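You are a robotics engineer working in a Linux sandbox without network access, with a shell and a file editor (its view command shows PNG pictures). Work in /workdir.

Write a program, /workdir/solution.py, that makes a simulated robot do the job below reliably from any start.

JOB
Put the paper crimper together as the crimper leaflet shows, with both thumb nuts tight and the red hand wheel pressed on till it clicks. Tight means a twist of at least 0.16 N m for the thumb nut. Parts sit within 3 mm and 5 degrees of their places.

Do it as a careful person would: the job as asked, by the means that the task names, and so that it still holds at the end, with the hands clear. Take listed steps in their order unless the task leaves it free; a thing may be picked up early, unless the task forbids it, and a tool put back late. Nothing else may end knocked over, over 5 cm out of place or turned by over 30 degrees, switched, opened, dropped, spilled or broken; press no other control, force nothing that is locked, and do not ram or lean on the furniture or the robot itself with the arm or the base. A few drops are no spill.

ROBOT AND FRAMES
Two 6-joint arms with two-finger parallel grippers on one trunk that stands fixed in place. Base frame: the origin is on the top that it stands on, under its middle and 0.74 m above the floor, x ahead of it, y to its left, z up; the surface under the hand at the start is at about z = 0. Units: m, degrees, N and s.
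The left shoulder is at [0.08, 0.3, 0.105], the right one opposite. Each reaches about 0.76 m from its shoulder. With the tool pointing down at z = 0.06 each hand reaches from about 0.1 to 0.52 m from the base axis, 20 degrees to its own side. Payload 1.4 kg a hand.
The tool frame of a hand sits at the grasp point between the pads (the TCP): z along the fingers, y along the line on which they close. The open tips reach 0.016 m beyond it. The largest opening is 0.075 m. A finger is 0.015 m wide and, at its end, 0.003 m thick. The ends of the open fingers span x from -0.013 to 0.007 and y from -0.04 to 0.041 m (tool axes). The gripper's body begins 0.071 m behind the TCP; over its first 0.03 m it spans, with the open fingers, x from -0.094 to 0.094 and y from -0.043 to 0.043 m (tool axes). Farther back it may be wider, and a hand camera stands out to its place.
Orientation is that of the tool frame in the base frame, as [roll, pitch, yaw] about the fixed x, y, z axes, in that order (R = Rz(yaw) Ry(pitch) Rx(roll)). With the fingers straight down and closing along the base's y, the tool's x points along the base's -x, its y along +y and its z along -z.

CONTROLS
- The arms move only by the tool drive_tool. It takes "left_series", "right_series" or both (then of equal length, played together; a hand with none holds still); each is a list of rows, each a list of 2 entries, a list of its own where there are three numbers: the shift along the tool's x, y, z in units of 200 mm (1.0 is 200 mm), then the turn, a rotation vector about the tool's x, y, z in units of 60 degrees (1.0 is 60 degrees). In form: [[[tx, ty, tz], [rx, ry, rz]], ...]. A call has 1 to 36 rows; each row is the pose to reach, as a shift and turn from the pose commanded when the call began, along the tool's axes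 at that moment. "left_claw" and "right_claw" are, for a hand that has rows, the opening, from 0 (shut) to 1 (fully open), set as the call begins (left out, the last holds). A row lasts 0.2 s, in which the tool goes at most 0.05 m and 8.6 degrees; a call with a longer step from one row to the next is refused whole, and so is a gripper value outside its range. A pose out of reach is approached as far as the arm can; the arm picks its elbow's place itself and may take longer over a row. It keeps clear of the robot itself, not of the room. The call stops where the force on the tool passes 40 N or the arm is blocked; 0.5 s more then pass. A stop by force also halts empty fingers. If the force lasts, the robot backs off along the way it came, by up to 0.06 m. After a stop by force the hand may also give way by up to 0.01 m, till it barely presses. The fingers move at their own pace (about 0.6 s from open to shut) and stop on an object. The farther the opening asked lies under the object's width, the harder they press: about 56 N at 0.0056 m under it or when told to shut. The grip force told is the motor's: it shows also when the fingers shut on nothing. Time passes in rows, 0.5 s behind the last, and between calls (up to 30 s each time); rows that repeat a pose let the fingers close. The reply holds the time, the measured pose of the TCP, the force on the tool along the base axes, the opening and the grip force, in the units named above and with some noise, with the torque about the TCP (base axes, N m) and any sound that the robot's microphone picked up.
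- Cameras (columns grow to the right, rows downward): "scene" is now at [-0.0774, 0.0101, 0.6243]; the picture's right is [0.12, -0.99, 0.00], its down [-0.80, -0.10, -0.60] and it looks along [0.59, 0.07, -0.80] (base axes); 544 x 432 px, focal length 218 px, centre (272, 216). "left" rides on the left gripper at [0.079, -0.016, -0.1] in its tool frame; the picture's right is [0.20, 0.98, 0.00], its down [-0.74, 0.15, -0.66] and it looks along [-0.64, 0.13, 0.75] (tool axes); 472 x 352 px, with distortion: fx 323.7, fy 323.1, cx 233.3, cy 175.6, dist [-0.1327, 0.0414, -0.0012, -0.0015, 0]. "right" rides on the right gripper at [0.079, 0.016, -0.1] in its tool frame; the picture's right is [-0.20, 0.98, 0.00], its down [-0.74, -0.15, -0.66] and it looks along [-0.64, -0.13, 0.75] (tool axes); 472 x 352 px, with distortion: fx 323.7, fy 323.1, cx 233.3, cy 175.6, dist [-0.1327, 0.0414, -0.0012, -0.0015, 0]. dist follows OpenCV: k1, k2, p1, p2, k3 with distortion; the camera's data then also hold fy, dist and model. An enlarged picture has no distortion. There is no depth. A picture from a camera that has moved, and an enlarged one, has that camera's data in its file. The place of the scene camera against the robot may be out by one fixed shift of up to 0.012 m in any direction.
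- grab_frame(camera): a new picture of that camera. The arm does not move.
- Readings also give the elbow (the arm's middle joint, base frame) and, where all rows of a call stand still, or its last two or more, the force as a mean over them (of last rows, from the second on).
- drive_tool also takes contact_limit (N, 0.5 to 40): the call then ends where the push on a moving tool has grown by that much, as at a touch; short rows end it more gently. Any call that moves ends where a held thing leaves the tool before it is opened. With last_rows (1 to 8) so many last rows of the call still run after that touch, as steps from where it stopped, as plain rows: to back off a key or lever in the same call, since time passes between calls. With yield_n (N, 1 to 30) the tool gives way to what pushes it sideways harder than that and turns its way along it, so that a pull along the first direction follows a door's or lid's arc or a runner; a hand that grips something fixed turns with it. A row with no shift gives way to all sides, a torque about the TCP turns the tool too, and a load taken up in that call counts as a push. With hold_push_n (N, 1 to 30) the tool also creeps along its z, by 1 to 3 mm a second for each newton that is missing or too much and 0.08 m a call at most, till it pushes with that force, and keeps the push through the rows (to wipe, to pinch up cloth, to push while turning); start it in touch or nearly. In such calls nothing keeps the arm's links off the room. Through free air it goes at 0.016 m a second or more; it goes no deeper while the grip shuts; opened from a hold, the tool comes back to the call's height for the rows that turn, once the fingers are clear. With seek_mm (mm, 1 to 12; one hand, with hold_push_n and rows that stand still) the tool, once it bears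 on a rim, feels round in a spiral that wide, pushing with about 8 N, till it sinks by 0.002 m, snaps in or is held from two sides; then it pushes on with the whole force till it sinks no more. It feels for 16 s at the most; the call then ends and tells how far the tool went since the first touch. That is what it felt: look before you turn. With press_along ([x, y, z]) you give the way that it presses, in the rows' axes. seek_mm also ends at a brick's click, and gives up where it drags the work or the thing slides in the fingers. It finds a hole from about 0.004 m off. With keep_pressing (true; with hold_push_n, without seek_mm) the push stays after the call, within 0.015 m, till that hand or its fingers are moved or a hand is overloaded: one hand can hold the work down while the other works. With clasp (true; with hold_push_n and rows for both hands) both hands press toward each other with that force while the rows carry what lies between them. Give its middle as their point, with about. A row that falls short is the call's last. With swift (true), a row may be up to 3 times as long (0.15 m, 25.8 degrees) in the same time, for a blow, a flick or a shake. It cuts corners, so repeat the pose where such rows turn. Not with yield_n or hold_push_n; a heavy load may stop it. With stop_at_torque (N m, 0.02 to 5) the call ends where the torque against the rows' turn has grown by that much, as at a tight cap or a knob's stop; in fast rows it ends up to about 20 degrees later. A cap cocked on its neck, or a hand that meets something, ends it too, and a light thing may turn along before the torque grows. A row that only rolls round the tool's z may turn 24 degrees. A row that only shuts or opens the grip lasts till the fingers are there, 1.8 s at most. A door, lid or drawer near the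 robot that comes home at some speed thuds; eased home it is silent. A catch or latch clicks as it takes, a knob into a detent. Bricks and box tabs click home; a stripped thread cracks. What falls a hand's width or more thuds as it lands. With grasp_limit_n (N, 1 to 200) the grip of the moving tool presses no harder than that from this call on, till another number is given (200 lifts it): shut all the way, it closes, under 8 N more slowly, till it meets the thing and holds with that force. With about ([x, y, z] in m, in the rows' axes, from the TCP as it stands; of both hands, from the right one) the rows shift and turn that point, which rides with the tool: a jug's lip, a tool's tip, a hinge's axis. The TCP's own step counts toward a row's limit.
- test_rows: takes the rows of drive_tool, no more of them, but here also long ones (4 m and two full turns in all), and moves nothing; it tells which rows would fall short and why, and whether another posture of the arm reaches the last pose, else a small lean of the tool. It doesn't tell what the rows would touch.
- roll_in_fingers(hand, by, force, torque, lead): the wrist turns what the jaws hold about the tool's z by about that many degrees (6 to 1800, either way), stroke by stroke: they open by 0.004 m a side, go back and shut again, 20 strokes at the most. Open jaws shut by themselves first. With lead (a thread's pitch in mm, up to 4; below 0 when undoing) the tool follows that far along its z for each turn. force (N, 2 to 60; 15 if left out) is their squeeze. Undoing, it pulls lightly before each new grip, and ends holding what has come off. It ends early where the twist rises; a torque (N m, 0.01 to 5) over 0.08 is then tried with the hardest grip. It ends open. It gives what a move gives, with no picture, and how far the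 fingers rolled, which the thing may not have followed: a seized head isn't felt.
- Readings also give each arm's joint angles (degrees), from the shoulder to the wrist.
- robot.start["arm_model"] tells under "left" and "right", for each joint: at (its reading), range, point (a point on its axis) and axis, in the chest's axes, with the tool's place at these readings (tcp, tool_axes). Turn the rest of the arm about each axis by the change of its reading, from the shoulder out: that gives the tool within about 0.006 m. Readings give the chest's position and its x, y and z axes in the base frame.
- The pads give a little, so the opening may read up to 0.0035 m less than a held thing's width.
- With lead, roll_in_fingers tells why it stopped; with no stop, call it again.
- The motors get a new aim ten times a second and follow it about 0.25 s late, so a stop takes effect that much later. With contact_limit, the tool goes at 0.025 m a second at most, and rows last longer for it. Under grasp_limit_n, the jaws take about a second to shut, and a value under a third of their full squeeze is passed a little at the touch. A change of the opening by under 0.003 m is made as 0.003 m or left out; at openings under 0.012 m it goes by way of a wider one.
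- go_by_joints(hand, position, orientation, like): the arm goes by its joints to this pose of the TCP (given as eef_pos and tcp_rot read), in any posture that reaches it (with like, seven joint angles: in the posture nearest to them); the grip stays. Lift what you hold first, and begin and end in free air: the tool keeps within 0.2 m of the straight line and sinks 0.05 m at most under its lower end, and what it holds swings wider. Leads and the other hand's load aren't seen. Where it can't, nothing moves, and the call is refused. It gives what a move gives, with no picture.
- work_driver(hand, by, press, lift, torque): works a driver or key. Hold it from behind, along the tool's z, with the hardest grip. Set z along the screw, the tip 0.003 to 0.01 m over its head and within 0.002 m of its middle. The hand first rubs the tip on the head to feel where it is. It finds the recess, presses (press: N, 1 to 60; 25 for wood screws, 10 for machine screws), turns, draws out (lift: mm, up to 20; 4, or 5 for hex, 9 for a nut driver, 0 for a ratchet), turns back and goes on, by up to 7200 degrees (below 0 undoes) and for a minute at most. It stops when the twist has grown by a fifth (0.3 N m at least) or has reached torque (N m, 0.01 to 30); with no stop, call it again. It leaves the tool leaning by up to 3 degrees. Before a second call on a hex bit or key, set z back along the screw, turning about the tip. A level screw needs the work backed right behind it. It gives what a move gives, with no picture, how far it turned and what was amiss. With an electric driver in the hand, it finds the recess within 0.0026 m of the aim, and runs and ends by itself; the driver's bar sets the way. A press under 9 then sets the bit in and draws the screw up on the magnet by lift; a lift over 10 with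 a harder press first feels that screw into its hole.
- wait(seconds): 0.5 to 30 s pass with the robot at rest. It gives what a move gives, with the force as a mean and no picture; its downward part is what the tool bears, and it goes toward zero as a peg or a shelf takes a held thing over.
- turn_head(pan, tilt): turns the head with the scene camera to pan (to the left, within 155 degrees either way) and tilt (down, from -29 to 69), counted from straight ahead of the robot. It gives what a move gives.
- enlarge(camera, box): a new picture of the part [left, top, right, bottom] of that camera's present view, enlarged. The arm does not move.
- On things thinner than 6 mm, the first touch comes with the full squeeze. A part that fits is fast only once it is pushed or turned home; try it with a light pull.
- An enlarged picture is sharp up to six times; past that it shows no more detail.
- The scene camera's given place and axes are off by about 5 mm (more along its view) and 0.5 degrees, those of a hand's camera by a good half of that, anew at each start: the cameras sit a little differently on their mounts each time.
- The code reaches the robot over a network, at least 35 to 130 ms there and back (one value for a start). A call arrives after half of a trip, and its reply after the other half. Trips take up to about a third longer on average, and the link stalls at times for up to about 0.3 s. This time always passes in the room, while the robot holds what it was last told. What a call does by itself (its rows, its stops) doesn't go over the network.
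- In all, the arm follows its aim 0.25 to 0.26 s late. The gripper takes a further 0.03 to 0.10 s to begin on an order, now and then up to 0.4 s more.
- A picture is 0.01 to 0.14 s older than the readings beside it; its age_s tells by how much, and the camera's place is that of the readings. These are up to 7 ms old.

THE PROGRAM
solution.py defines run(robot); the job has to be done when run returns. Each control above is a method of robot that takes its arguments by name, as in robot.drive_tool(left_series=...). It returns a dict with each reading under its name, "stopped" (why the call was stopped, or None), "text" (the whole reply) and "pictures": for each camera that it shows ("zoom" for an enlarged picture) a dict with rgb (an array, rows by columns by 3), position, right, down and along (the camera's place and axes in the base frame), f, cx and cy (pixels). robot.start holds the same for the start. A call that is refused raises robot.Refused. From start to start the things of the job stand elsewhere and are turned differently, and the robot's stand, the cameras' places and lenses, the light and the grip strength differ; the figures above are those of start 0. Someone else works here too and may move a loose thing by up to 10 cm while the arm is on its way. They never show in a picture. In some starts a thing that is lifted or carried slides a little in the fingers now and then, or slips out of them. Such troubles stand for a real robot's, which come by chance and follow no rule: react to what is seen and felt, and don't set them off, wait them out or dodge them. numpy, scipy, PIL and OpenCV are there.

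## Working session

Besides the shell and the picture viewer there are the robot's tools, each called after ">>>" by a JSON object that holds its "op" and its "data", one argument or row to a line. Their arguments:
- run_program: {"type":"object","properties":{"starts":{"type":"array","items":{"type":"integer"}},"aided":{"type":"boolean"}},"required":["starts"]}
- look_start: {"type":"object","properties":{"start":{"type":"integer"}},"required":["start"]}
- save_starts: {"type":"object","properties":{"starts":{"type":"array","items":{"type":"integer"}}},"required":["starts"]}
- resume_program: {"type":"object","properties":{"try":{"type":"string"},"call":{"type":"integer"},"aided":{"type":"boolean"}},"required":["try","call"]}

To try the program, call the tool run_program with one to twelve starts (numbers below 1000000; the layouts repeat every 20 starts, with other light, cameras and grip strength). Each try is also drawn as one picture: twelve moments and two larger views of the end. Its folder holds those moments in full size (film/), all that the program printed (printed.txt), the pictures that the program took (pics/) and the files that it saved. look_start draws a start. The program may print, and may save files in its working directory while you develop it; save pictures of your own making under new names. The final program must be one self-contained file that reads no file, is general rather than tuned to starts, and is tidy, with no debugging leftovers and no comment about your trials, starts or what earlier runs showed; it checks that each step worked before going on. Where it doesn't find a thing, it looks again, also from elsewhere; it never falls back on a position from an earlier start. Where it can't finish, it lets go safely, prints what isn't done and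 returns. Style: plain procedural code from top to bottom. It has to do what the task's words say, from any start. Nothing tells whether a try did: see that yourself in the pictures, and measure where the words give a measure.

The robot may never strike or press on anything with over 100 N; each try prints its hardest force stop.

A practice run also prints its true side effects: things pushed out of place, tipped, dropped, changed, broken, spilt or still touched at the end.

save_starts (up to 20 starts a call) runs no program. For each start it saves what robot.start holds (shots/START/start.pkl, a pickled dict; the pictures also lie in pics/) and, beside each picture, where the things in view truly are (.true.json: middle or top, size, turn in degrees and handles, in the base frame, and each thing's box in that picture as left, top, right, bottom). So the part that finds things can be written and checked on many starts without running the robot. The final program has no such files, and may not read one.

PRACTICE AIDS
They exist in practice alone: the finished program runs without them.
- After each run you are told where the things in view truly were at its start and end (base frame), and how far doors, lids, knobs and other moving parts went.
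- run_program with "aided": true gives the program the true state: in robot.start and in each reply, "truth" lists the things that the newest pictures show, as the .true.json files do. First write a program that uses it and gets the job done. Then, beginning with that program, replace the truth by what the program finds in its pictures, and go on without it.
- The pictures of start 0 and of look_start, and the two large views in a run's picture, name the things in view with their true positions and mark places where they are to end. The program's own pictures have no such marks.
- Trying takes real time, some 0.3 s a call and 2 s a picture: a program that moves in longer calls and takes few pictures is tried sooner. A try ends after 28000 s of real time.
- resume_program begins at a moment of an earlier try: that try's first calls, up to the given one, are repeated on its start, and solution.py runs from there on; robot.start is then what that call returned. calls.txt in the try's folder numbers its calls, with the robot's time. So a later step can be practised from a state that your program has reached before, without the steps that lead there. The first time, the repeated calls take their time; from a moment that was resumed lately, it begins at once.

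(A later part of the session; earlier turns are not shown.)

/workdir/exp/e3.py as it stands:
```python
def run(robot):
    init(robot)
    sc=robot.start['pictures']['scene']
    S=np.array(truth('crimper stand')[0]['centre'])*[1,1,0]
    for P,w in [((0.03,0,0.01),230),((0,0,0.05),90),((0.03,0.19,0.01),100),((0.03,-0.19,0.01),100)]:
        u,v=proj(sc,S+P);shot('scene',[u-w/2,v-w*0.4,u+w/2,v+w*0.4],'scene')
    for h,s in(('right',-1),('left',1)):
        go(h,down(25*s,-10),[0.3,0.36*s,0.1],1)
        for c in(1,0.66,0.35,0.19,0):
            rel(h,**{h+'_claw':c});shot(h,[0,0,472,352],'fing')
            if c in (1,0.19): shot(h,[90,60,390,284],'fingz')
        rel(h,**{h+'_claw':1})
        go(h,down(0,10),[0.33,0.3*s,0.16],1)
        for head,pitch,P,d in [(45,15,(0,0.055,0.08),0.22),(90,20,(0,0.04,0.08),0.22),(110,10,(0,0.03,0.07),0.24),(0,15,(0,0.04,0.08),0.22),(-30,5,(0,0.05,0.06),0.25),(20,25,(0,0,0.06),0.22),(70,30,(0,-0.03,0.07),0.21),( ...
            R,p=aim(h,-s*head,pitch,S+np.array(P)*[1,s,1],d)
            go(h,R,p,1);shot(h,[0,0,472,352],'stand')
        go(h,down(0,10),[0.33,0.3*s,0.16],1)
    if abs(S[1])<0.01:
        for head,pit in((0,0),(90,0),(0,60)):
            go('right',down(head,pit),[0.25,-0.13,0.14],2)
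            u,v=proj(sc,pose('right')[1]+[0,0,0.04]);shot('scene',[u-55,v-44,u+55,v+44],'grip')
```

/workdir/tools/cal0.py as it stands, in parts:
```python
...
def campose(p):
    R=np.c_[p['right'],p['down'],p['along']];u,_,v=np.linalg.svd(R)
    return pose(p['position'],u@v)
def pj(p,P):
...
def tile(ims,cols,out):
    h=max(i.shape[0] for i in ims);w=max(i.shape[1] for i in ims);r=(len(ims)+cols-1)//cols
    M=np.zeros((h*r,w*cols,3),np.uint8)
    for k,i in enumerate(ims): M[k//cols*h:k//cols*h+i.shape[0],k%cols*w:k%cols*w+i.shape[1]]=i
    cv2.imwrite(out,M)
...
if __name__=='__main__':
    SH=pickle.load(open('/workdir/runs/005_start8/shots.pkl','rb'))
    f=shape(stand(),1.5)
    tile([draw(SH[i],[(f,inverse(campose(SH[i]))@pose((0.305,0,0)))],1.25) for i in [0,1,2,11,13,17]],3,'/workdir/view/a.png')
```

```bash
cd /workdir && cat > /tmp/v.py <<'E'
import sys,glob;sys.path.insert(0,'/workdir/tools')
from cal0 import *
def ch(rgb):
    L=np.log(cv2.GaussianBlur(rgb.astype(np.float32),(0,0),1)+6).reshape(-1,3)
    return np.c_[L[:,0]-L[:,1],L[:,2]-L[:,1],L.mean(1)]
def mat(c):
    k=(c[:,0]<-0.08)&(c[:,0]>-0.6)&(c[:,2]>3.8);return np.median(c[k],0)
G={'hand':[],'scene':[]}
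for d in glob.glob('runs/006*')+['runs/005_start8']:
    SH=pickle.load(open(d+'/shots.pkl','rb'))
    for cam in('scene','left','right'):
        P=[p['rgb'] for p in SH if p['cam']==cam and p['tag'] not in('fing','fingz','grip')]
        c=np.vstack([ch(p) for p in P]);m=mat(c);print(d,cam,m,np.array([mat(ch(p)) for p in P]).std(0))
        G['scene' if cam=='scene' else 'hand'].append(np.c_[c-m,np.vstack([p.reshape(-1,3) for p in P])])
for s in range(20):
    st=pickle.load(open(f'/workdir/shots/{s}/start.pkl','rb'));p=st['pictures']['scene']['rgb'][170:290,200:400]
    c=ch(p);m=mat(c);print(s,m,end=';');G['scene'].append(np.c_[c-m,p.reshape(-1,3)])
ims=[]
for k,v in G.items():
    c=np.vstack(v)
    for a,b,ra,rb in((0,1,(-1.6,2),(-2.2,.8)),(0,2,(-1.6,2),(-2,1.5))):
        x=((c[:,a]-ra[0])*200).astype(int);y=((rb[1]-c[:,b])*150).astype(int);ok=(x>=0)&(x<720)&(y>=0)&(y<520)
        n=np.zeros((520,720));S=np.zeros((520,720,3));np.add.at(n,(y[ok],x[ok]),1);np.add.at(S,(y[ok],x[ok]),c[ok,3:])
        im=np.where(n[...,None]>0,S/np.maximum(n,1)[...,None],255);al=np.clip(np.log(n+1)/3.5,0,1)[...,None];im=(im*al+255*(1-al)).astype(np.uint8)[:,:,::-1].copy()
        for t in np.arange(-1.5,2,.5): cv2.line(im,(int((t-ra[0])*200),0),(int((t-ra[0])*200),520),(255,150,0));cv2.putText(im,str(t),(int((t-ra[0])*200),12),0,.4,(255,0,0))
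        for t in np.arange(-2,1.6,.5): cv2.line(im,(0,int((rb[1]-t)*150)),(720,int((rb[1]-t)*150)),(255,150,0));cv2.putText(im,str(t),(0,int((rb[1]-t)*150)),0,.4,(255,0,0))
        ims.append(im)
tile(ims,2,'/workdir/view/a.png')
E
python3 /tmp/v.py
```

```text
runs/006_start11 scene [-0.181 -0.047  4.656] [0.007 0.007 0.064]
runs/006_start11 left [-0.155 -0.061  4.543] [0.002 0.003 0.057]
runs/006_start11 right [-0.155 -0.112  4.472] [0.012 0.008 0.102]
runs/006_start23 scene [-0.155 -0.11   4.606] [0.007 0.009 0.117]
runs/006_start23 left [-0.143 -0.11   4.603] [0.004 0.005 0.084]
runs/006_start23 right [-0.145 -0.096  4.456] [0.012 0.009 0.113]
runs/006_start5 scene [-0.158 -0.112  4.772] [0.002 0.001 0.079]
runs/006_start5 left [-0.161 -0.098  4.622] [0.004 0.006 0.076]
runs/006_start5 right [-0.108 -0.119  4.688] [0.004 0.007 0.065]
runs/006_start12 scene [-0.109 -0.189  4.664] [0.006 0.013 0.129]
runs/006_start12 left [-0.119 -0.162  4.725] [0.006 0.01  0.082]
runs/006_start12 right [-0.108 -0.18   4.528] [0.011 0.012 0.093]
runs/005_start8 scene [-0.137 -0.086  4.789] [0.018 0.015 0.145]
runs/005_start8 left [-0.145 -0.078  4.73 ] [0.006 0.006 0.116]
runs/005_start8 right [-0.161 -0.08   4.757] [0.009 0.008 0.257]
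0 [-0.104 -0.137  4.564];1 [-0.105 -0.115  4.547];2 [-0.135 -0.141  4.527];3 [-0.176 -0.087  4.463];4 [-0.21  -0.049  4.597];5 [-0.155 -0.112  4.692];6 [-0.112 -0.133  4.54 ];7 [-0.15  -0.12   4.645];8 [-0.135 -0.097  4.569];9 [-0.385 -0.12   4.303];10 [-0.161 -0.136  4.591];11 [-0.176 -0.047  4.575];12 [-0.106 -0.188  4.614];13 [-0.14  -0.106  4.619];14 [-0.131 -0.12   4.499];15 [-0.132 -0.085  4.449];16 [-0.142 -0.116  4.648];17 [-0.139 -0.134  4.701];18 [-0.193 -0.062  4.559];19 [-0.155 -0.122  4.525];
```

View /workdir/view/a.png

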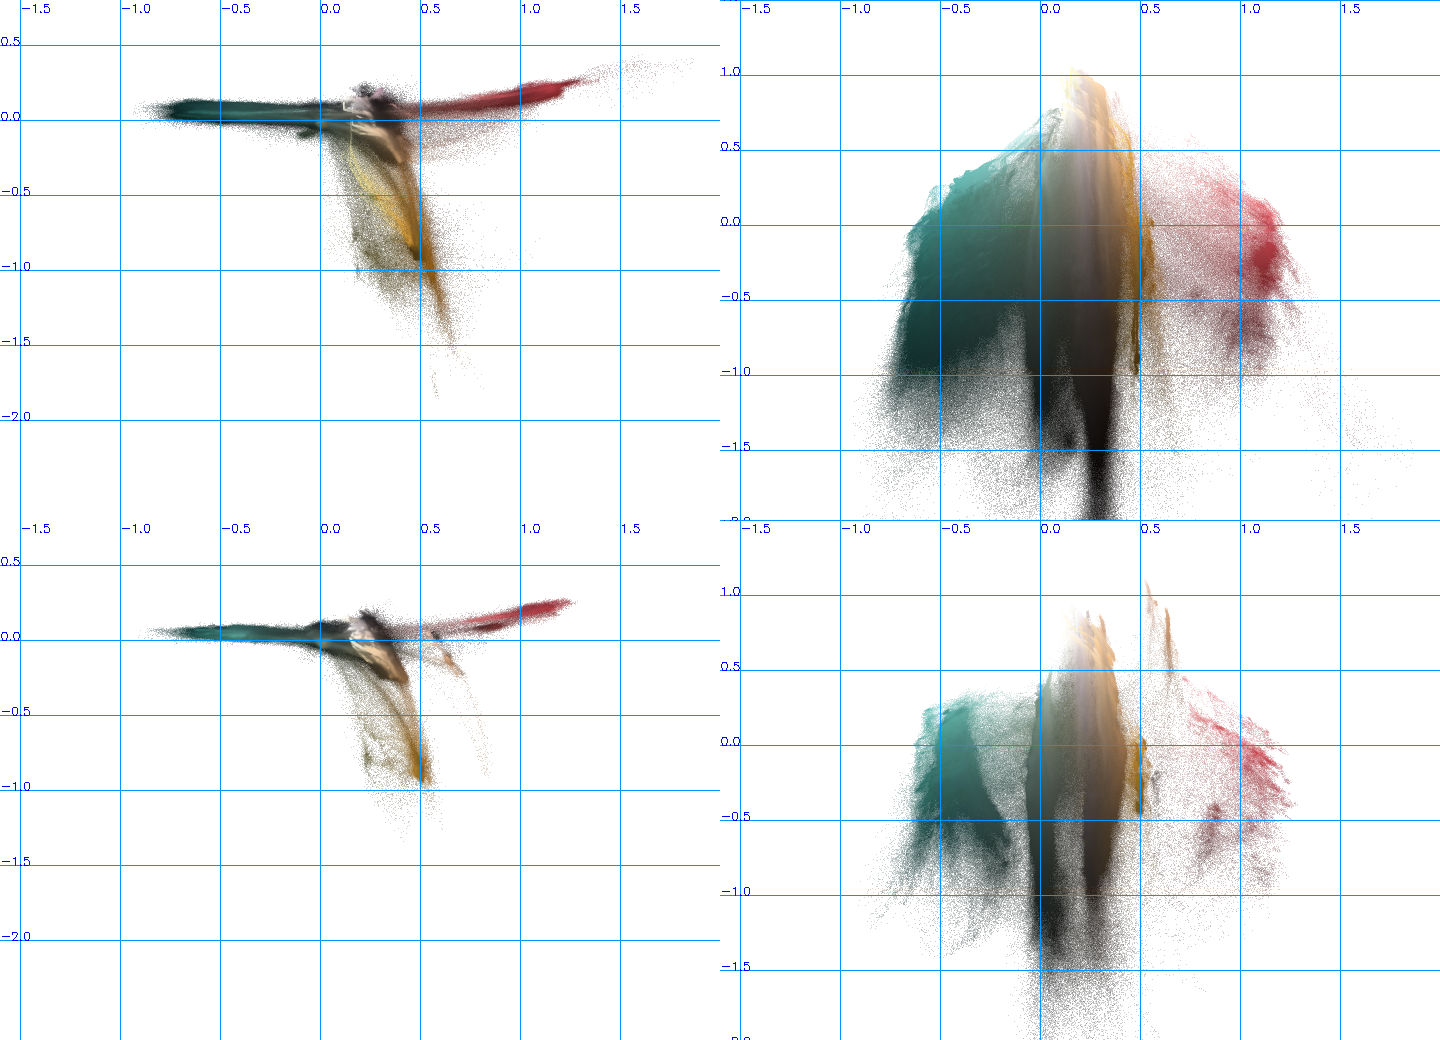

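```bash
cd /workdir/tools && timeout 500 python3 cal4.py; cat > /tmp/v.py <<'E'
import sys;sys.path.insert(0,'/workdir/tools')
from cal0 import *
SH=pickle.load(open('/workdir/runs/005_start8/shots.pkl','rb'))
S2=pickle.load(open('/workdir/runs/006_start12/shots.pkl','rb'))
tile([SH[i]['rgb'][:,:,::-1] for i in [4,5,29,31,23,27]]+[S2[i]['rgb'][:,:,::-1] for i in (40,41,42)],3,'/workdir/view/b.png')
E
python3 /tmp/v.py
```

```text
{'xa': 5.1, 'xb': -5.8, 't0': 2.9, 'z1': 3.8, 'xa1': 5.3, 'xb1': -17.0, 't1': 5.1, 'z2': -9.7, 'xa2': 5.1, 'xb2': -28.3, 't2': 7.3, 'xa3': 5.7, 'xb3': -69.9, 't3': 25.9, 'g3': 3.6, 'g2': 0.6, 'g0': -0.1, 'tb1': -0.1, 'tb2': 0.5, 'tb3': 15.0, 'z3': -55.4} 0.25487256554844345
[(5, 'left'), (5, 'right'), (11, 'left'), (11, 'right'), (12, 'left'), (12, 'right'), (23, 'left'), (23, 'right')]
[[ 2.7   2.88 -3.63  0.26  0.32 -0.05]
 [-0.77 -2.36  2.15  0.42  0.64  0.  ]
 [-0.04 -2.72 -0.5   0.65  0.26  0.18]
 [-1.58 -0.22  0.53 -0.12  0.06 -0.09]
 [-0.48 -1.79 -1.04 -0.1  -0.04  0.06]
 [-2.07  2.39 -5.04 -0.26  0.4   0.04]
 [-1.44  2.37 -0.42  0.34  0.28 -0.19]
 [-1.39 -1.98  0.03 -0.06  0.48 -0.15]]
```

View /workdir/view/a.png

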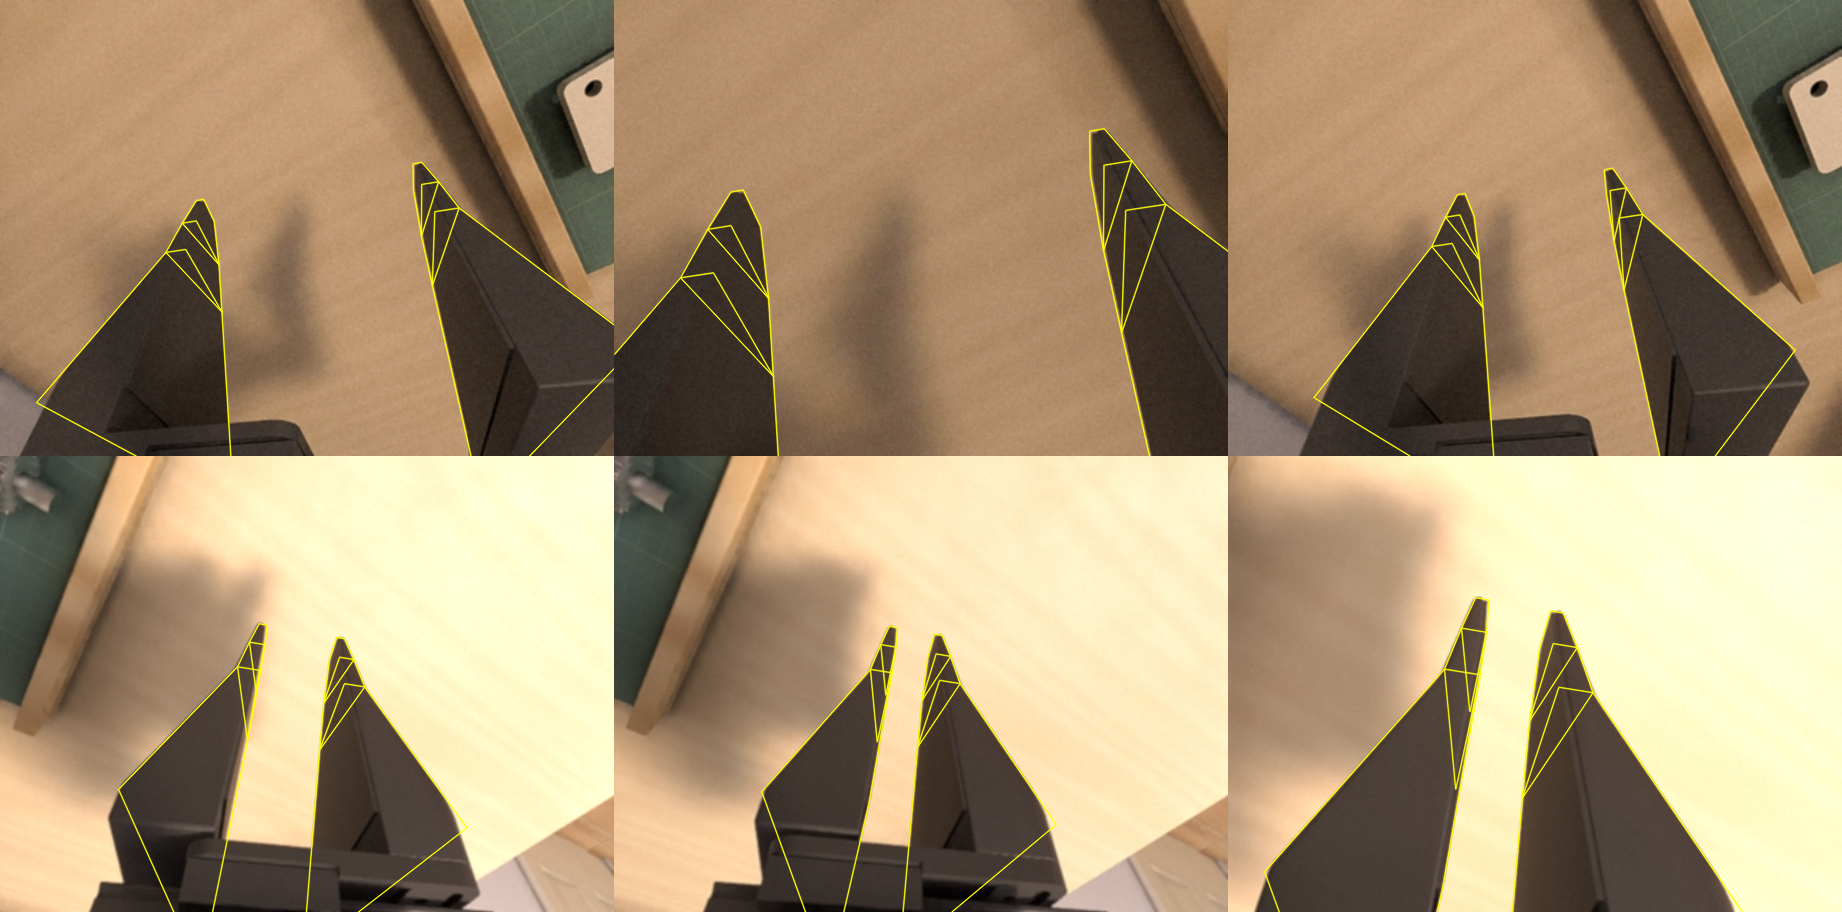

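View /workdir/view/b.png

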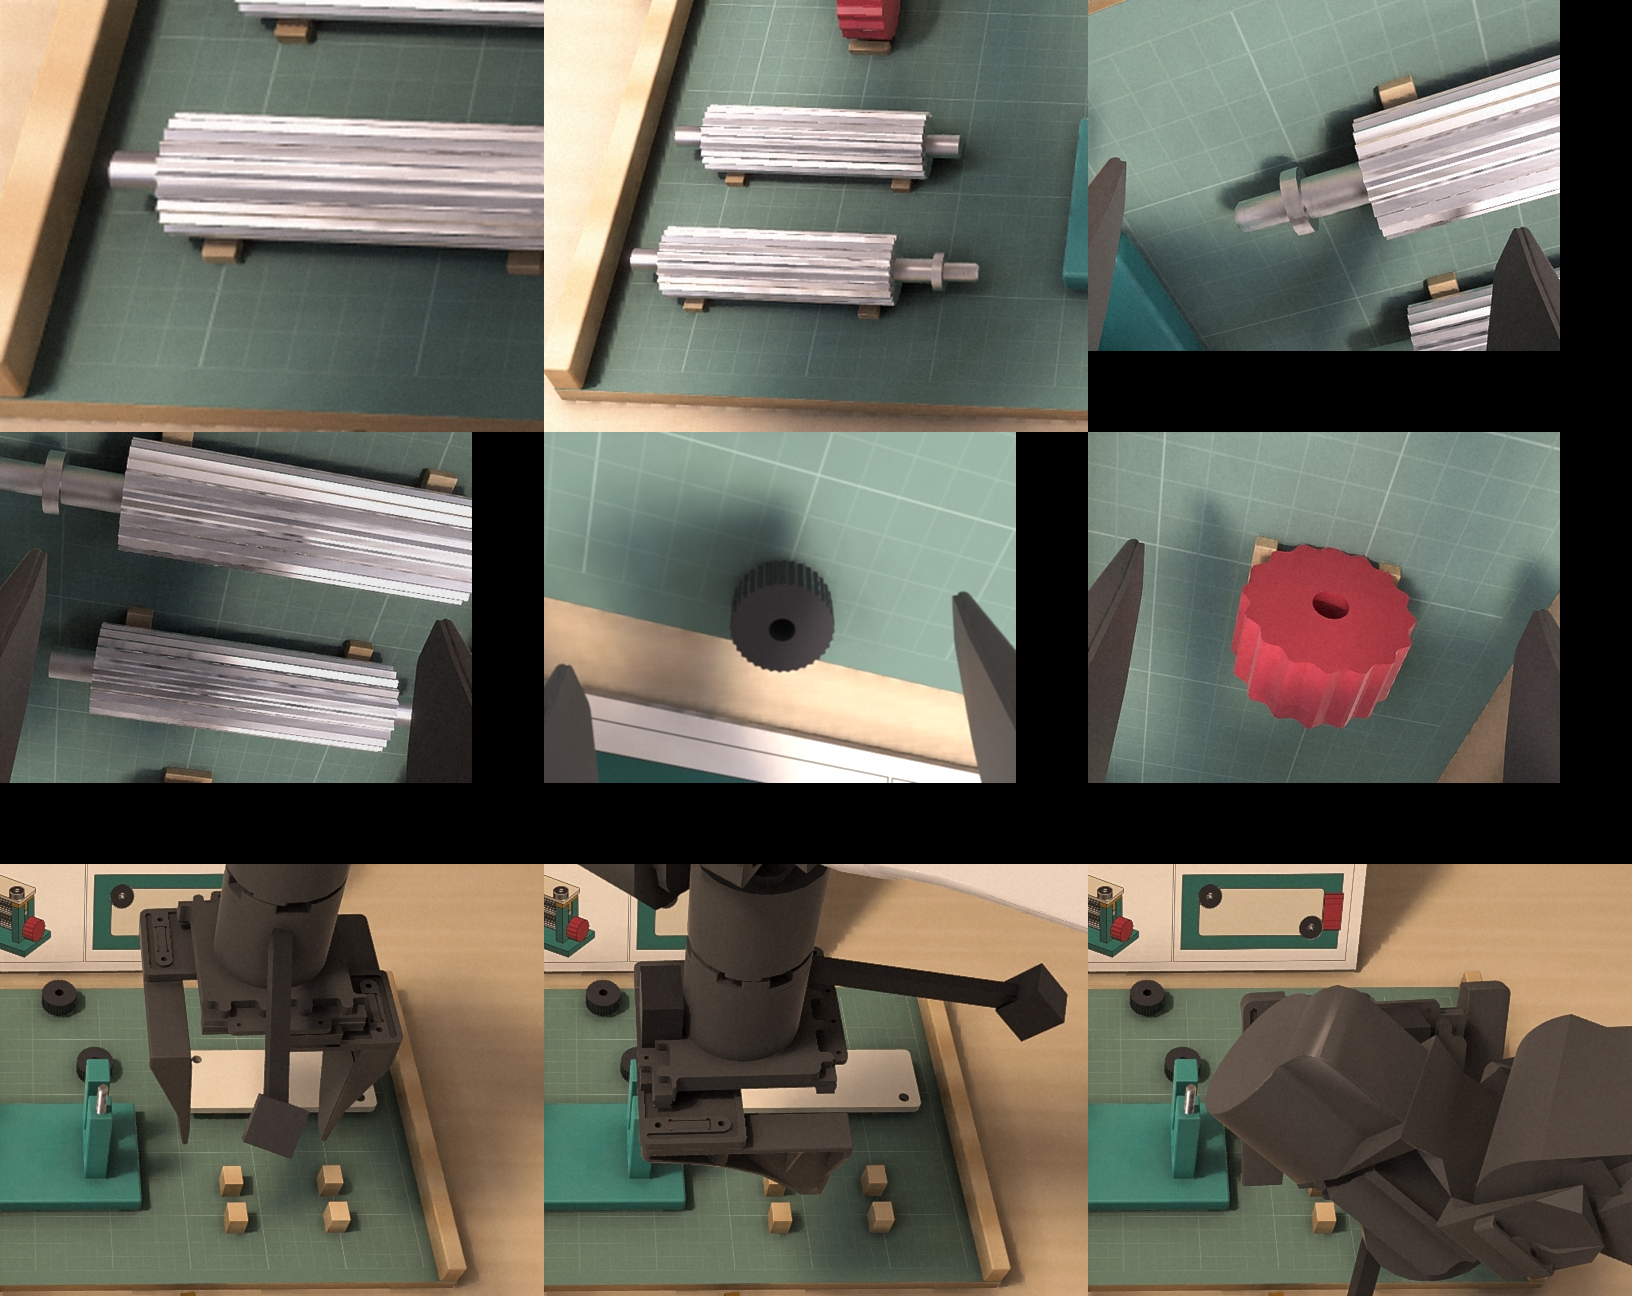

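```bash
cd /workdir && cat > src/10_geom.py <<'E'
from types import SimpleNamespace as Record

import cv2
import numpy as np
from scipy.spatial import ConvexHull
from scipy.spatial.transform import Rotation

MM = 0.001
DEG = np.pi / 180
X, Y, Z = np.eye(3)


# ---------------------------------------------------------------- poses, as 4 x 4 matrices

def pose(place=(0, 0, 0), axes=np.eye(3)):
    T = np.eye(4)
    T[:3, :3], T[:3, 3] = axes, place
    return T


def unit(v):
    return np.asarray(v, float) / np.maximum(np.linalg.norm(v, axis=-1, keepdims=True), 1e-12)


def spin(vector):
    return cv2.Rodrigues(np.asarray(vector, float))[0]


def turn(axis, degrees):
    return spin(degrees * DEG * unit(axis))


def rotvec(axes):
    return Rotation.from_matrix(axes).as_rotvec()


def angle(a, b):
    return np.arccos(np.clip(unit(a) @ unit(b), -1, 1)) / DEG


def inverse(T):
    return pose(-T[:3, :3].T @ T[:3, 3], T[:3, :3].T)


def carry(T, points):
    return np.asarray(points) @ T[:3, :3].T + T[:3, 3]


def shifted(T, by):
    return pose(T[:3, 3] + by, T[:3, :3])


def gap(A, B):
    """Shift and turn, along the outer frame's axes, that lead from pose A to pose B."""
    return np.r_[B[:3, 3] - A[:3, 3], rotvec(B[:3, :3] @ A[:3, :3].T)]


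def stepped(T, step):
    return pose(T[:3, 3] + step[:3], spin(step[3:]) @ T[:3, :3])


def own_gap(A, B):
    """The same, along A's own axes."""
    return gap(np.eye(4), inverse(A) @ B)


def own_step(T, step):
    return T @ pose(step[:3], spin(step[3:]))


def frame(T, parent=None):
    """A pose that pictures can correct, possibly riding on another one."""
    return Record(pose=T, parent=parent)


def world(node):
    return node.pose if node.parent is None else world(node.parent) @ node.pose


def rides_on(node, other):
    return node is not None and (node is other or rides_on(node.parent, other))
E
cat > src/20_shapes.py <<'E'


# ---------------------------------------------------------------- shapes made of convex solids (sizes in mm)

TEAL, GREEN, WARM, PALE, BRASS, RED, DARK = range(7)


def ring(radius, x=0.0, y=0.0, sides=32):
    a = np.arange(sides) * 2 * np.pi / sides
    return np.c_[x + radius * np.cos(a), y + radius * np.sin(a)]


def prism(outline, low, high):
    return np.array([[x, y, z] for z in (low, high) for x, y in outline]) * MM


def box(x0, x1, y0, y1, low, high):
    return prism([(x0, y0), (x1, y0), (x1, y1), (x0, y1)], low, high)


def axle(radius, y0, y1):
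    return prism(ring(radius), y0, y1)[:, [0, 2, 1]]


def hole(radius, x, y, z):
    """Edge points of a hole's rim in a level face at height z, which looks away from z = 0."""
    out = np.c_[ring(1, sides=24), np.zeros(24)]
    normal = np.sign(z) * Z - 0.02 * out
    return np.c_[(np.array([x, y, z]) + radius * out) * MM, np.cross(Z, out), normal, normal, -out]


def edges_of(corners, spacing):
    """Points on a solid's edges: place, direction, the two faces' normals and the way out."""
    hull, rows = ConvexHull(corners), []
    for i, (face, others) in enumerate(zip(hull.simplices, hull.neighbors)):
        for k, j in enumerate(others):
            n1, n2 = hull.equations[i, :3], hull.equations[j, :3]
            if j > i and n1 @ n2 < 0.9999:
                a, b = corners[np.delete(face, k)]
                count = max(1, int(np.linalg.norm(b - a) / spacing))
                places = a + np.outer(np.arange(count) + 0.5, b - a) / count
                rows.append(np.c_[places, np.tile(np.r_[unit(b - a), n1, n2, unit(n1 + n2)], (count, 1))])
    return np.vstack(rows)


def shape(tint, solids, spacing, holes=()):
    """The solids' planes, bounding balls and those edge points that no other of the solids covers."""
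    planes = [np.unique(ConvexHull(s).equations.round(8), axis=0) for s in solids]
    edges = list(holes)
    for i, solid in enumerate(solids):
        e = edges_of(solid, spacing * MM)
        for p in planes[:i] + planes[i + 1:]:
            e = e[(e[:, :3] @ p[:, :3].T + p[:, 3]).max(1) > 1e-5]
        edges.append(e)
    balls = [(s.mean(0), np.linalg.norm(s - s.mean(0), axis=1).max()) for s in solids]
    return Record(tint=tint, solids=solids, planes=planes, balls=balls, edges=np.vstack(edges))


def hidden(points, eye, things):
    """Which of the points the things hide from the eye."""
    out = np.zeros(len(points), bool)
    for form, node in things:
        T = world(node)
        start, rays = carry(inverse(T), eye), (points - eye) @ T[:3, :3]
        ways = unit(rays)
        for p, (middle, radius) in zip(form.planes, form.balls):
            near = ((middle - start) ** 2).sum() - (ways @ (middle - start)) ** 2 < radius ** 2
            if near.any():
                height, rate = p[:, :3] @ start + p[:, 3] + 1e-4, rays[near] @ p[:, :3].T
                t = -height / np.where(np.abs(rate) < 1e-12, 1e-12, rate)
                enter, leave = np.where(rate < 0, t, 0).max(1), np.where(rate >= 0, t, 1).min(1)
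                out[near] |= np.maximum(enter, 0) < np.minimum(leave, 1)
    return out


def depth_outside(points, things):
    """How far each point lies outside the nearest solid; below zero inside."""
    out = np.full(len(points), 1.0)
    for form, node in things:
        local = carry(inverse(world(node)), points)
        for p, (middle, radius) in zip(form.planes, form.balls):
            near = ((local - middle) ** 2).sum(1) < (radius + 0.03) ** 2
            if near.any():
                out[near] = np.minimum(out[near], (local[near] @ p[:, :3].T + p[:, 3]).max(1))
    return out


# ---------------------------------------------------------------- the crimper, about the stand's middle on the table

SIDES = (1, -1)
MAT_TOP, POST_TOP, STUD_TOP = 10, 93, 117.7
STAND = shape(TEAL, [box(-40, 40, -85, 85, MAT_TOP, 22)]
              + [box(x0, x1, 55 * s - 7, 55 * s + 7, 22, top) for s in SIDES
                 for x0, x1, top in ((-23, -5.5, POST_TOP), (-5.5, 5.5, 40), (5.5, 23, POST_TOP))], 2.5)
STUDS = shape(WARM, [prism(ring(3, 17 * s, 55 * s, 16), POST_TOP, STUD_TOP) for s in SIDES], 2)
MAT = shape(GREEN, [box(-93, 156.5, -285, 285, MAT_TOP - 0.5, MAT_TOP)], 8)
RAILS = shape(WARM, [box(-93, 156.5, 273.8 * s, 285 * s, MAT_TOP, 27) for s in SIDES], 10)
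PEGS = shape(WARM, [box(x - 7, x + 7, y - 6, y + 6, MAT_TOP, 26.5) for x in (-50, -22) for y in (-146, -212)], 4)


# ---------------------------------------------------------------- the hand, about the TCP

def finger_solids(opening):
    """Both fingers, as stacks of cross sections: z, back and front x, then inner and outer y of front and back."""
    cuts = [(16, -5.8, 5.1, 0, 2.9, 0, 2.9), (3.8, -17, 5.3, 0, 5.1, 0, 0.5), (-9.7, -28.3, 5.1, 0.6, 7.3, 0.6, 1),
            (-55.4, -69.9, 5.7, 3.6, 25.9, 3.6, 15)]
    layers = [[(front, a, z), (front, b, z), (back, c, z), (back, d, z)] for z, back, front, a, b, c, d in cuts]
    return [(np.array(low + high) * MM + opening / 2 * Y) * [1, s, 1] for s in SIDES for low, high in zip(layers, layers[1:])]
E
cat > src/30_see.py <<'E'


# ---------------------------------------------------------------- pictures and fitting shapes to them

CONTRAST = np.array([[0.58, 0.58, 0.58], [1.4, -1.4, 0], [0.8, 0.8, -1.6]], np.float32)


def ramp(x, low, high):
    return np.clip((x - low) / (high - low), 0, 1)


def camera_pose(picture):
    u, _, v = np.linalg.svd(np.c_[picture["right"], picture["down"], picture["along"]])
    return pose(picture["position"], u @ v)


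def make_view(picture, node, mat_colour):
    rgb = cv2.GaussianBlur(picture["rgb"].astype(np.float32), (0, 0), 0.8)
    logs = np.log(rgb + 6)
    chroma = np.dstack([logs[..., 0] - logs[..., 1], logs[..., 2] - logs[..., 1], logs.mean(2)])
    view = Record(rgb=rgb, chroma=chroma, frame=node, f=picture["f"], size=np.array(rgb.shape[1::-1]),
                  centre=np.array([picture["cx"], picture["cy"]], float))
    sort_colours(view, mat_colour)
    return view


def sort_colours(view, mat_colour):
    """Maps of how much each pixel looks like each material, judged against the cutting mat's colour."""
    red, blue, light = np.moveaxis(view.chroma - np.float32(mat_colour), 2, 0)
    warm, teal = ramp(red, 0.07, 0.14), ramp(-red, 0.1, 0.24)
    brass = warm * ramp(-blue - 0.6 * red, 0.1, 0.24)
    crimson = ramp(red + 0.5 * blue, 0.5, 0.68)
    dark = warm * ramp(-light, 0.15, 0.5) * (1 - brass) * (1 - crimson)
    pale = warm * ramp(blue - 0.3 * red, -0.22, -0.14) * ramp(light, -0.5, -0.2) * (1 - crimson)
    view.tints = [teal, (1 - warm) * (1 - teal), warm, pale, brass, crimson, dark]


def pixels(view, points):
    """Where points, given in the camera's frame, appear."""
    return view.centre + view.f * points[..., :2] / np.maximum(points[..., 2:], 1e-3)


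def project(view, points):
    return pixels(view, carry(inverse(world(view.frame)), points))


def in_view(view, uv, margin=0):
    return ((uv > margin) & (uv < view.size - margin)).all(-1)


def sample(image, uv, smooth=cv2.INTER_LINEAR):
    uv = (uv - 0.5).astype(np.float32)
    return cv2.remap(image, uv[..., 0], uv[..., 1], smooth, borderMode=cv2.BORDER_REPLICATE)


def outline(view, thing, others):
    """The thing's visible edge points: in space, in the picture, their outward normals, and which are on its rim."""
    form, node = thing
    camera = world(view.frame)
    T = inverse(camera) @ world(node)
    p = carry(T, form.edges[:, :3])
    along, n1, n2, out = (form.edges[:, k:k + 3] @ T[:3, :3].T for k in (3, 6, 9, 12))
    front1, front2, bend = (n1 * p).sum(1) < 0, (n2 * p).sum(1) < 0, (n1 * n2).sum(1)
    uv = pixels(view, p)
    keep = np.where((bend < 0.9) | (bend > 0.9999), front1 | front2, front1 != front2)
    keep &= (p[:, 2] > 0.02) & in_view(view, uv, 4) & (np.abs((unit(p) * along).sum(1)) < 0.97)
    p, along, out, uv, rim = p[keep], along[keep], out[keep], uv[keep], (front1 != front2)[keep]
    across = unit(np.cross(p, along))
    across *= np.where((across * out).sum(1) < 0, -1, 1)[:, None]
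    step = across * p[:, 2:] * 3 / view.f
    eye, others = camera[:3, 3], [other for other in others if other[0] is not form or other[1] is not node]
    covered = hidden(carry(camera, np.vstack([p - step, p + step]) * 0.985), eye, others).reshape(2, -1).any(0)
    keep = ~covered & ~hidden(carry(camera, p), eye, [thing])
    rim &= ~hidden(carry(camera, 3 * (p + step)), eye, [thing])
    return Record(view=view, thing=thing, points=p[keep], uv=uv[keep], normal=unit(across[keep, :2]), rim=rim[keep])


def picture_motion(line, nodes):
    """How the outline's points move in the picture as each frame steps along and about its own axes."""
    view, p = line.view, line.points
    to_camera = inverse(world(view.frame))
    rates = np.zeros((len(p), 3, 6 * len(nodes)))
    for k, node in enumerate(nodes):
        sign = rides_on(line.thing[1], node) - rides_on(view.frame, node)
        T = to_camera @ world(node)
        for i in range(3):
            rates[:, :, 6 * k + i] = sign * T[:3, i]
            rates[:, :, 6 * k + 3 + i] = sign * np.cross(T[:3, i], p - T[:3, 3])
    depth = p[:, 2, None, None]
    return view.f * (rates[:, :2] - p[:, :2, None] / depth * rates[:, 2:]) / depth


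def edge_peaks(line, reach):
    """Along each normal, the places of colour steps and how well each suits the thing."""
    s = np.arange(-reach - 3, reach + 3.01, 0.5)
    across = line.uv[:, None] + s[None, :, None] * line.normal[:, None]
    sideways = 1.3 * line.normal[:, None, ::-1] * [1, -1]
    colour = sum(sample(line.view.rgb, across + k * sideways, cv2.INTER_CUBIC) for k in (-1, 0, 1)) / 3
    tint = sample(line.view.tints[line.thing[0].tint], across)
    step = np.linalg.norm((colour[:, 6:-4] - colour[:, 4:-6]) @ CONTRAST.T, axis=2)
    a, b, c = step[:, :-2], step[:, 1:-1], step[:, 2:]
    places = s[6:-6] + 0.5 * np.clip(0.5 * (a - c) / np.minimum(a - 2 * b + c, -1e-6), -1, 1)
    strength = np.minimum(b / (colour[:, 6:-6].mean(2) + 25) / 0.12, 1)
    inside, outside = np.maximum(tint[:, :-12], tint[:, 2:-10]), np.minimum(tint[:, 12:], tint[:, 10:-2])
    worth = ((b >= a) & (b > c)) * strength * inside * (1 - 0.6 * outside * line.rim[:, None])
    best = np.argsort(-worth * (1 - 0.3 * np.abs(places) / reach), axis=1)[:, :4]
    return np.take_along_axis(places, best, 1), np.take_along_axis(worth, best, 1)


def spread(shift, tilt):
    """Standard deviations of a frame along (mm) and about (degrees) its own axes."""
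    return np.r_[np.broadcast_to(shift, 3) * MM, np.broadcast_to(tilt, 3) * DEG]


def rough_fit(views, things, others, free):
    """Random search for the poses of the free frames at which the outlines lie on their materials' borders."""
    nodes, scale = [node for node, _ in free], np.concatenate([sd for _, sd in free])
    random = np.random.default_rng(0)
    mean, cover = np.zeros(len(scale)), np.eye(len(scale))
    lines = [outline(view, thing, others) for view in views for thing in things]
    probes = []
    for line in lines:
        k = np.flatnonzero(line.rim)
        k = k[::len(k) // 150 + 1]
        if len(k):
            probes.append((line, k, picture_motion(line, nodes)[k] * scale))
    for count in (4000, 1500, 1000, 700, 500, 500) if probes else ():
        tries = random.multivariate_normal(mean, cover, count)
        score = -0.3 * (tries ** 2).sum(1)
        for line, k, rates in probes:
            uv = line.uv[k] + np.einsum("nij,tj->tni", rates, tries)
            width = np.clip(0.4 * uv.std(0).mean(), 2.5, 0.004 * line.view.f / line.points[:, 2].mean() + 2)
            tint = cv2.GaussianBlur(line.view.tints[line.thing[0].tint], (0, 0), width / 2)
            contrast = sample(tint, uv - width * line.normal[k]) - sample(tint, uv + width * line.normal[k])
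            score += (contrast * in_view(line.view, uv)).sum(1)
        order = np.argsort(-score)[:60]
        weights = 0.93 ** np.arange(60)
        mean, cover = weights @ tries[order] / weights.sum(), 1.3 * np.cov(tries[order].T, aweights=weights) + 0.1 * cover
    for node, step in zip(nodes, (mean * scale).reshape(-1, 6)):
        node.pose = own_step(node.pose, step)


def fit(views, things, others, free, rough=False, rounds=(9, 5, 3)):
    """Corrects the free frames, given as (frame, spread), till the things' edges lie on those in the views."""
    nodes, stiffness = [node for node, _ in free], 1 / np.concatenate([sd for _, sd in free]) ** 2
    before = [node.pose for node in nodes]
    if rough:
        rough_fit(views, things, others, free)
    for reach in rounds:
        lines = [outline(view, thing, others) for view in views for thing in things]
        lines = [line for line in lines if len(line.uv)]
        if not lines:
            return
        places, worth = (np.vstack(x) for x in zip(*(edge_peaks(line, reach) for line in lines)))
        rates = np.vstack([np.einsum("ni,nij->nj", line.normal, picture_motion(line, nodes)) for line in lines])
        noise = np.concatenate([0.8 + 0.4 * MM * line.view.f / line.points[:, 2] for line in lines])
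        moved = np.concatenate([own_gap(T, node.pose) for T, node in zip(before, nodes)])
        step = np.zeros(len(moved))
        for width in np.geomspace(reach / 2, max(reach / 6, 0.8), 7):
            likely = worth * np.exp(-0.5 * ((places - (rates @ step)[:, None]) / width) ** 2)
            total = likely.sum(1) + 1e-9
            weight = total / (total + 0.3) / noise ** 2
            target = (likely * places).sum(1) / total
            normal = rates.T @ (rates * weight[:, None]) + np.diag(stiffness)
            step = np.linalg.solve(normal, rates.T @ (weight * target) - stiffness * moved)
        for node, part in zip(nodes, step.reshape(-1, 6)):
            node.pose = own_step(node.pose, part)


def support(views, thing, others):
    """The share of the thing's rim that the views bear out, and the number of rim points in sight."""
    found = []
    for view in views:
        line = outline(view, thing, others)
        if line.rim.any():
            slack = 1.2 + 0.5 * MM * view.f / line.points[:, 2:]
            places, worth = edge_peaks(line, 5)
            found += list(np.minimum((worth * (np.abs(places) < slack)).max(1) / 0.35, 1)[line.rim])
    return (np.mean(found) if found else 0.0), len(found)
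E
cat > tools/dev.py <<'E'
import sys,pickle,glob,time
for _f in sorted(glob.glob('/workdir/src/[1-8]*.py')): exec(compile(open(_f).read(),_f,'exec'))
np.set_printoptions(precision=2,suppress=True,linewidth=170)
U=np.r_[[1000]*3,[57.3]*3]
def toolpose(rd,h): return pose(rd[h+'_eef_pos'],Rotation.from_euler('xyz',rd[h+'_tcp_rot'],degrees=True).as_matrix())
def draw(view,things,others=(),s=1.25):
    im=cv2.resize(np.ascontiguousarray(view.rgb[:,:,::-1]).astype(np.uint8),None,fx=s,fy=s,interpolation=cv2.INTER_CUBIC)
    for th in things:
        l=outline(view,th,others)
        for (u,v),r in zip(l.uv*s,l.rim): im[int(v),int(u)]=(0,0,255) if r else (255,0,0);im[int(v),int(u)-1]=(0,255,255)
    return im
def tile(ims,cols,out='/workdir/view/a.png'):
    h=max(i.shape[0] for i in ims);w=max(i.shape[1] for i in ims);r=(len(ims)+cols-1)//cols
    M=np.zeros((h*r,w*cols,3),np.uint8)
    for k,i in enumerate(ims): M[k//cols*h:k//cols*h+i.shape[0],k%cols*w:k%cols*w+i.shape[1]]=i
    cv2.imwrite(out,M)
E
cat > tools/k1.py <<'E'
from dev import *
OUT=[];ims=[]
for s,y,mc in((12,0,(-.115,-.175,4.65)),(5,-.1,(-.14,-.11,4.65)),(11,.05,(-.16,-.08,4.55)),(23,0,(-.145,-.1,4.55))):
    SH=pickle.load(open(f'/workdir/runs/006_start{s}/shots.pkl','rb'))
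    S=frame(pose((.305,y,0)));FIX=[(f,S) for f in(STAND,STUDS,MAT,RAILS,PEGS)]
    for h in('right','left'):
        P=[p for p in SH if p['cam']==h];tool=frame(toolpose(P[0]['read'],h));M0=inverse(tool.pose)@camera_pose(P[0])
        fr=frame(np.eye(4));cam=frame(M0,tool);hand=frame(np.eye(4),tool)
        fing=(shape(DARK,finger_solids(P[0]['read'][h+'_grip_width']),1.5),hand)
        V=[make_view(p,cam,mc) for p in P[:2]]
        fit(V,[fing],[],[(cam,spread(3,.35))],True)
        print(s,h,'mount',own_gap(M0,cam.pose)*U,support(V,fing,[]))
        for p in P:
            if p['tag']!='stand':continue
            t=time.time();T0=camera_pose(p)@inverse(M0);tool.pose=T0
            v=make_view(p,cam,mc)
            fit([v],FIX[:1]+FIX[2:3],FIX+[fing],[(tool,spread(10,3))],True)
            fit([v],FIX,FIX+[fing],[(tool,spread(3,1))])
            sp=support([v],FIX[0],FIX+[fing])
            print('  ',gap(T0,tool.pose)*U,'%.2f %d'%sp,'%.2fs'%(time.time()-t))
            OUT.append(dict(s=s,h=h,read=p['read'],T0=T0,T=tool.pose,sp=sp,M=cam.pose))
            ims.append((sp[0],draw(v,FIX+[fing],FIX+[fing])))
pickle.dump(OUT,open('/workdir/view/k1.pkl','wb'))
ims.sort(key=lambda x:x[0]);tile([i for _,i in ims[:5]+ims[40:41]],3)
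E
cd tools && python3 k1.py
```

```text
12 right mount [-2.59 -5.09  3.2  -0.26 -0.15 -0.17] (np.float32(0.9080329), 411)
   [-1.71 -9.   -5.08 -2.58  1.47 -0.14] 0.99 202 0.35s
   [-2.7  -9.04 -3.9  -2.46  1.8   0.06] 0.84 281 0.25s
   [-0.83 -9.   -2.72 -2.3   1.79 -0.36] 0.71 281 0.33s
   [ 1.54 -9.68 -6.88 -2.93  1.12 -0.05] 0.94 264 0.30s
   [ 0.81 -7.91 -5.2  -2.66  1.01  0.26] 0.97 230 0.29s
   [  2.66 -11.39  -8.53  -3.24   1.25  -0.05] 0.90 259 0.27s
   [ -2.34 -10.02  -8.08  -3.1    1.42  -0.03] 0.93 239 0.29s
   [-1.94 -7.36 -3.37 -2.61  1.33  0.11] 0.94 273 0.34s
   [-0.93 -6.93 -8.45 -2.37  1.89  0.2 ] 0.89 258 0.34s
   [-3.33 -9.7  -4.74 -2.1   1.92  0.12] 0.89 225 0.26s
   [-1.75 -9.15 -4.24 -2.59  1.56 -0.16] 0.97 226 0.30s
12 left mount [ 1.92 -0.96  1.9  -0.1   0.11 -0.13] (np.float32(0.64905953), 449)
   [-5.22 -1.32  0.21  0.23 -1.72  0.04] 0.98 234 0.30s
   [-3.57  0.69  0.53  0.22 -2.26 -0.27] 0.94 277 0.29s
   [-1.38  0.5   0.67  0.02 -1.93 -0.09] 0.96 290 0.30s
   [-4.59 -4.22 -2.33  0.09 -1.62 -0.25] 0.93 260 0.28s
   [-4.54 -5.71 -2.51 -0.08 -1.85 -0.87] 0.99 235 0.27s
   [-4.75 -2.65 -2.24  0.07 -1.42 -0.03] 0.84 256 0.28s
   [-5.51 -0.27 -0.1   0.46 -2.05  0.07] 0.81 228 0.30s
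   [-5.63 -2.79 -0.22  0.11 -1.9  -0.42] 0.96 281 0.35s
   [-4.13 -0.36  0.33  0.22 -1.98 -0.  ] 0.85 271 0.34s
   [-3.05  4.38  0.26  0.17 -2.21 -0.1 ] 0.92 247 0.29s
   [-4.62 -1.01  0.46  0.23 -1.84 -0.02] 0.98 238 0.22s
5 right mount [ 1.54 -0.2  -2.52 -0.25  0.28  0.34] (np.float32(0.8133138), 485)
   [-0.51 -8.76 -2.76 -1.55  2.58  2.99] 0.99 202 0.18s
   [ 1.09 -4.18 -1.11 -0.33  1.85  3.22] 0.80 279 0.19s
   [ 3.23 -4.11 -0.78  0.01  2.35  2.83] 0.62 283 0.21s
   [ -0.61 -11.16  -3.82  -2.28   2.84   3.37] 0.93 256 0.19s
   [-2.32 -8.91 -0.97 -1.49  2.96  3.52] 0.96 226 0.19s
   [  1.02 -12.76  -6.18  -3.2    2.33   3.12] 0.91 245 0.18s
   [-0.41 -8.23 -4.59 -1.82  1.58  3.17] 0.94 250 0.20s
   [ 0.73 -7.7  -0.82 -1.15  2.54  3.15] 0.82 270 0.23s
   [ 1.36  0.73 -4.69  0.22  1.23  3.05] 0.91 269 0.23s
   [ 1.42 -5.44 -1.04  0.3   1.32  2.62] 0.89 227 0.26s
   [-0.25 -8.36 -2.85 -1.17  2.44  3.13] 0.99 221 0.32s
5 left mount [-3.57 -1.35  3.7  -0.3   0.04  0.06] (np.float32(0.63051075), 446)
   [-5.23  1.14 -1.08 -0.23 -0.22  1.42] 0.99 236 0.31s
   [-3.35  2.81 -0.77 -0.02 -0.61  1.  ] 0.95 282 0.26s
   [-0.58  2.53 -0.66 -0.1  -0.44  1.36] 0.99 287 0.24s
   [-4.34 -1.64 -3.23 -0.54 -0.3   1.1 ] 0.99 270 0.18s
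   [-5.5  -3.15 -3.39 -0.5  -0.58  0.79] 0.96 254 0.19s
   [-3.88 -0.8  -5.03 -0.39 -0.19  1.31] 0.84 233 0.17s
   [-5.02  2.08 -2.34  0.11 -0.23  1.03] 0.88 232 0.23s
   [-5.88 -0.41 -1.33 -0.07 -0.47  1.05] 0.98 264 0.32s
   [-4.95  1.64 -1.84 -0.34 -0.25  0.68] 0.84 258 0.35s
   [-3.23  5.6  -1.2  -0.13 -0.47  1.  ] 0.96 236 0.19s
   [-4.38  0.95 -0.97 -0.25 -0.27  1.33] 0.99 239 0.20s
11 right mount [ 0.39 -0.92 -1.34 -0.   -0.21 -0.03] (np.float32(0.8195274), 468)
   [-6.7   8.08  1.06  0.76 -2.53 -1.24] 1.00 233 0.19s
   [-5.87  5.86  2.98  0.16 -2.6  -0.9 ] 0.85 268 0.19s
   [-3.87  5.62  1.74  0.09 -2.42 -1.05] 0.71 278 0.21s
   [-5.83  9.74 -1.46  1.16 -2.62 -0.74] 0.93 258 0.19s
   [-6.62 10.9  -1.18  1.09 -2.86 -0.36] 0.98 249 0.19s
   [-6.45  9.34 -0.96  1.29 -2.35 -0.99] 0.67 237 0.17s
   [-8.54  7.08  2.73  0.51 -2.23 -1.27] 0.84 227 0.18s
   [-8.43  9.6   0.26  0.56 -2.54 -0.87] 0.96 254 0.22s
   [-6.42  6.65  4.2   0.89 -2.3  -0.98] 0.81 261 0.22s
   [-5.68  2.46  2.63 -0.05 -2.5  -0.99] 0.87 256 0.18s
   [-6.69  7.51  2.25  0.64 -2.35 -1.35] 0.99 237 0.19s
11 left mount [ 1.63 -0.26  0.38 -0.25  0.42  0.17] (np.float32(0.72865933), 465)
   [-2.1  11.68 -3.08  2.27  2.77 -0.86] 1.00 222 0.20s
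   [-1.56 10.24 -2.71  1.5   2.48 -1.08] 0.95 277 0.21s
   [ 1.75 10.68 -0.96  1.39  2.64 -0.79] 0.96 287 0.23s
   [-0.63 12.13 -4.18  2.79  2.61 -1.11] 0.99 266 0.19s
   [-0.61  9.04 -2.51  2.44  2.48 -1.41] 0.94 217 0.19s
   [ 1.12 13.69 -7.16  3.46  2.3  -0.88] 0.84 260 0.19s
   [-1.15 12.77 -6.72  2.8   2.19 -1.07] 0.81 252 0.19s
   [-1.2  10.46 -0.73  2.17  2.56 -1.26] 0.83 278 0.21s
   [-2.49  7.87 -8.31  1.54  2.37 -1.26] 0.85 266 0.22s
   [-0.89 11.51 -3.88  0.91  2.38 -0.89] 0.97 251 0.19s
   [-2.22 11.77 -2.95  2.17  2.64 -0.95] 0.99 223 0.22s
23 right mount [ 1.08 -1.81 -1.5  -0.26  0.15 -0.05] (np.float32(0.84354013), 465)
   [-8.11 16.07  5.53  3.43 -4.11 -1.4 ] 0.99 242 0.21s
   [-5.18 13.38  7.61  2.69 -4.61 -1.03] 0.85 232 0.22s
   [-3.32 13.72  4.18  2.82 -4.38 -1.23] 0.77 278 0.22s
   [-9.56 19.85  3.04  4.2  -3.6  -0.76] 0.94 252 0.21s
   [-9.57 19.77  2.63  4.12 -3.9  -0.42] 0.99 259 0.21s
   [-10.99  19.75   5.67   4.43  -2.98  -0.95] 0.86 262 0.20s
   [-9.94 16.27 10.16  3.46 -3.83 -1.37] 0.97 215 0.18s
   [-9.2  18.29  2.8   3.52 -4.05 -0.94] 1.00 259 0.21s
   [-7.43 13.33 11.93  3.38 -4.22 -1.23] 0.92 278 0.21s
   [-3.92  9.18  7.75  2.27 -4.94 -1.  ] 0.97 255 0.19s
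   [-7.83 16.06  6.44  3.41 -4.09 -1.36] 0.99 236 0.19s
23 left mount [-2.15 -2.12 -1.54 -0.1   0.01  0.38] (np.float32(0.679439), 462)
   [-5.37  0.48  0.54 -0.56 -0.7   0.93] 0.98 237 0.20s
   [-2.88  2.45  0.57 -0.28 -0.93  0.59] 0.96 283 0.21s
   [-0.17  2.45  0.93 -0.3  -0.74  1.  ] 0.98 287 0.21s
   [-4.84 -3.21 -2.06 -0.77 -0.93  0.73] 0.93 268 0.18s
   [-4.61 -4.78 -1.15 -0.68 -1.34  0.33] 0.99 234 0.18s
   [-5.12 -1.5  -2.39 -0.86 -0.56  0.77] 0.86 252 0.18s
   [-5.23  1.82 -0.12 -0.17 -0.58  0.62] 0.82 240 0.18s
   [-5.16 -0.8   0.67 -0.44 -0.81  0.67] 0.97 278 0.23s
   [-4.43  1.38 -0.26 -0.63 -0.72  0.42] 0.81 260 0.22s
   [-2.67  5.92  0.23 -0.31 -0.91  0.63] 0.95 236 0.18s
   [-5.12  0.31  0.94 -0.52 -0.71  0.9 ] 0.99 241 0.19s
```

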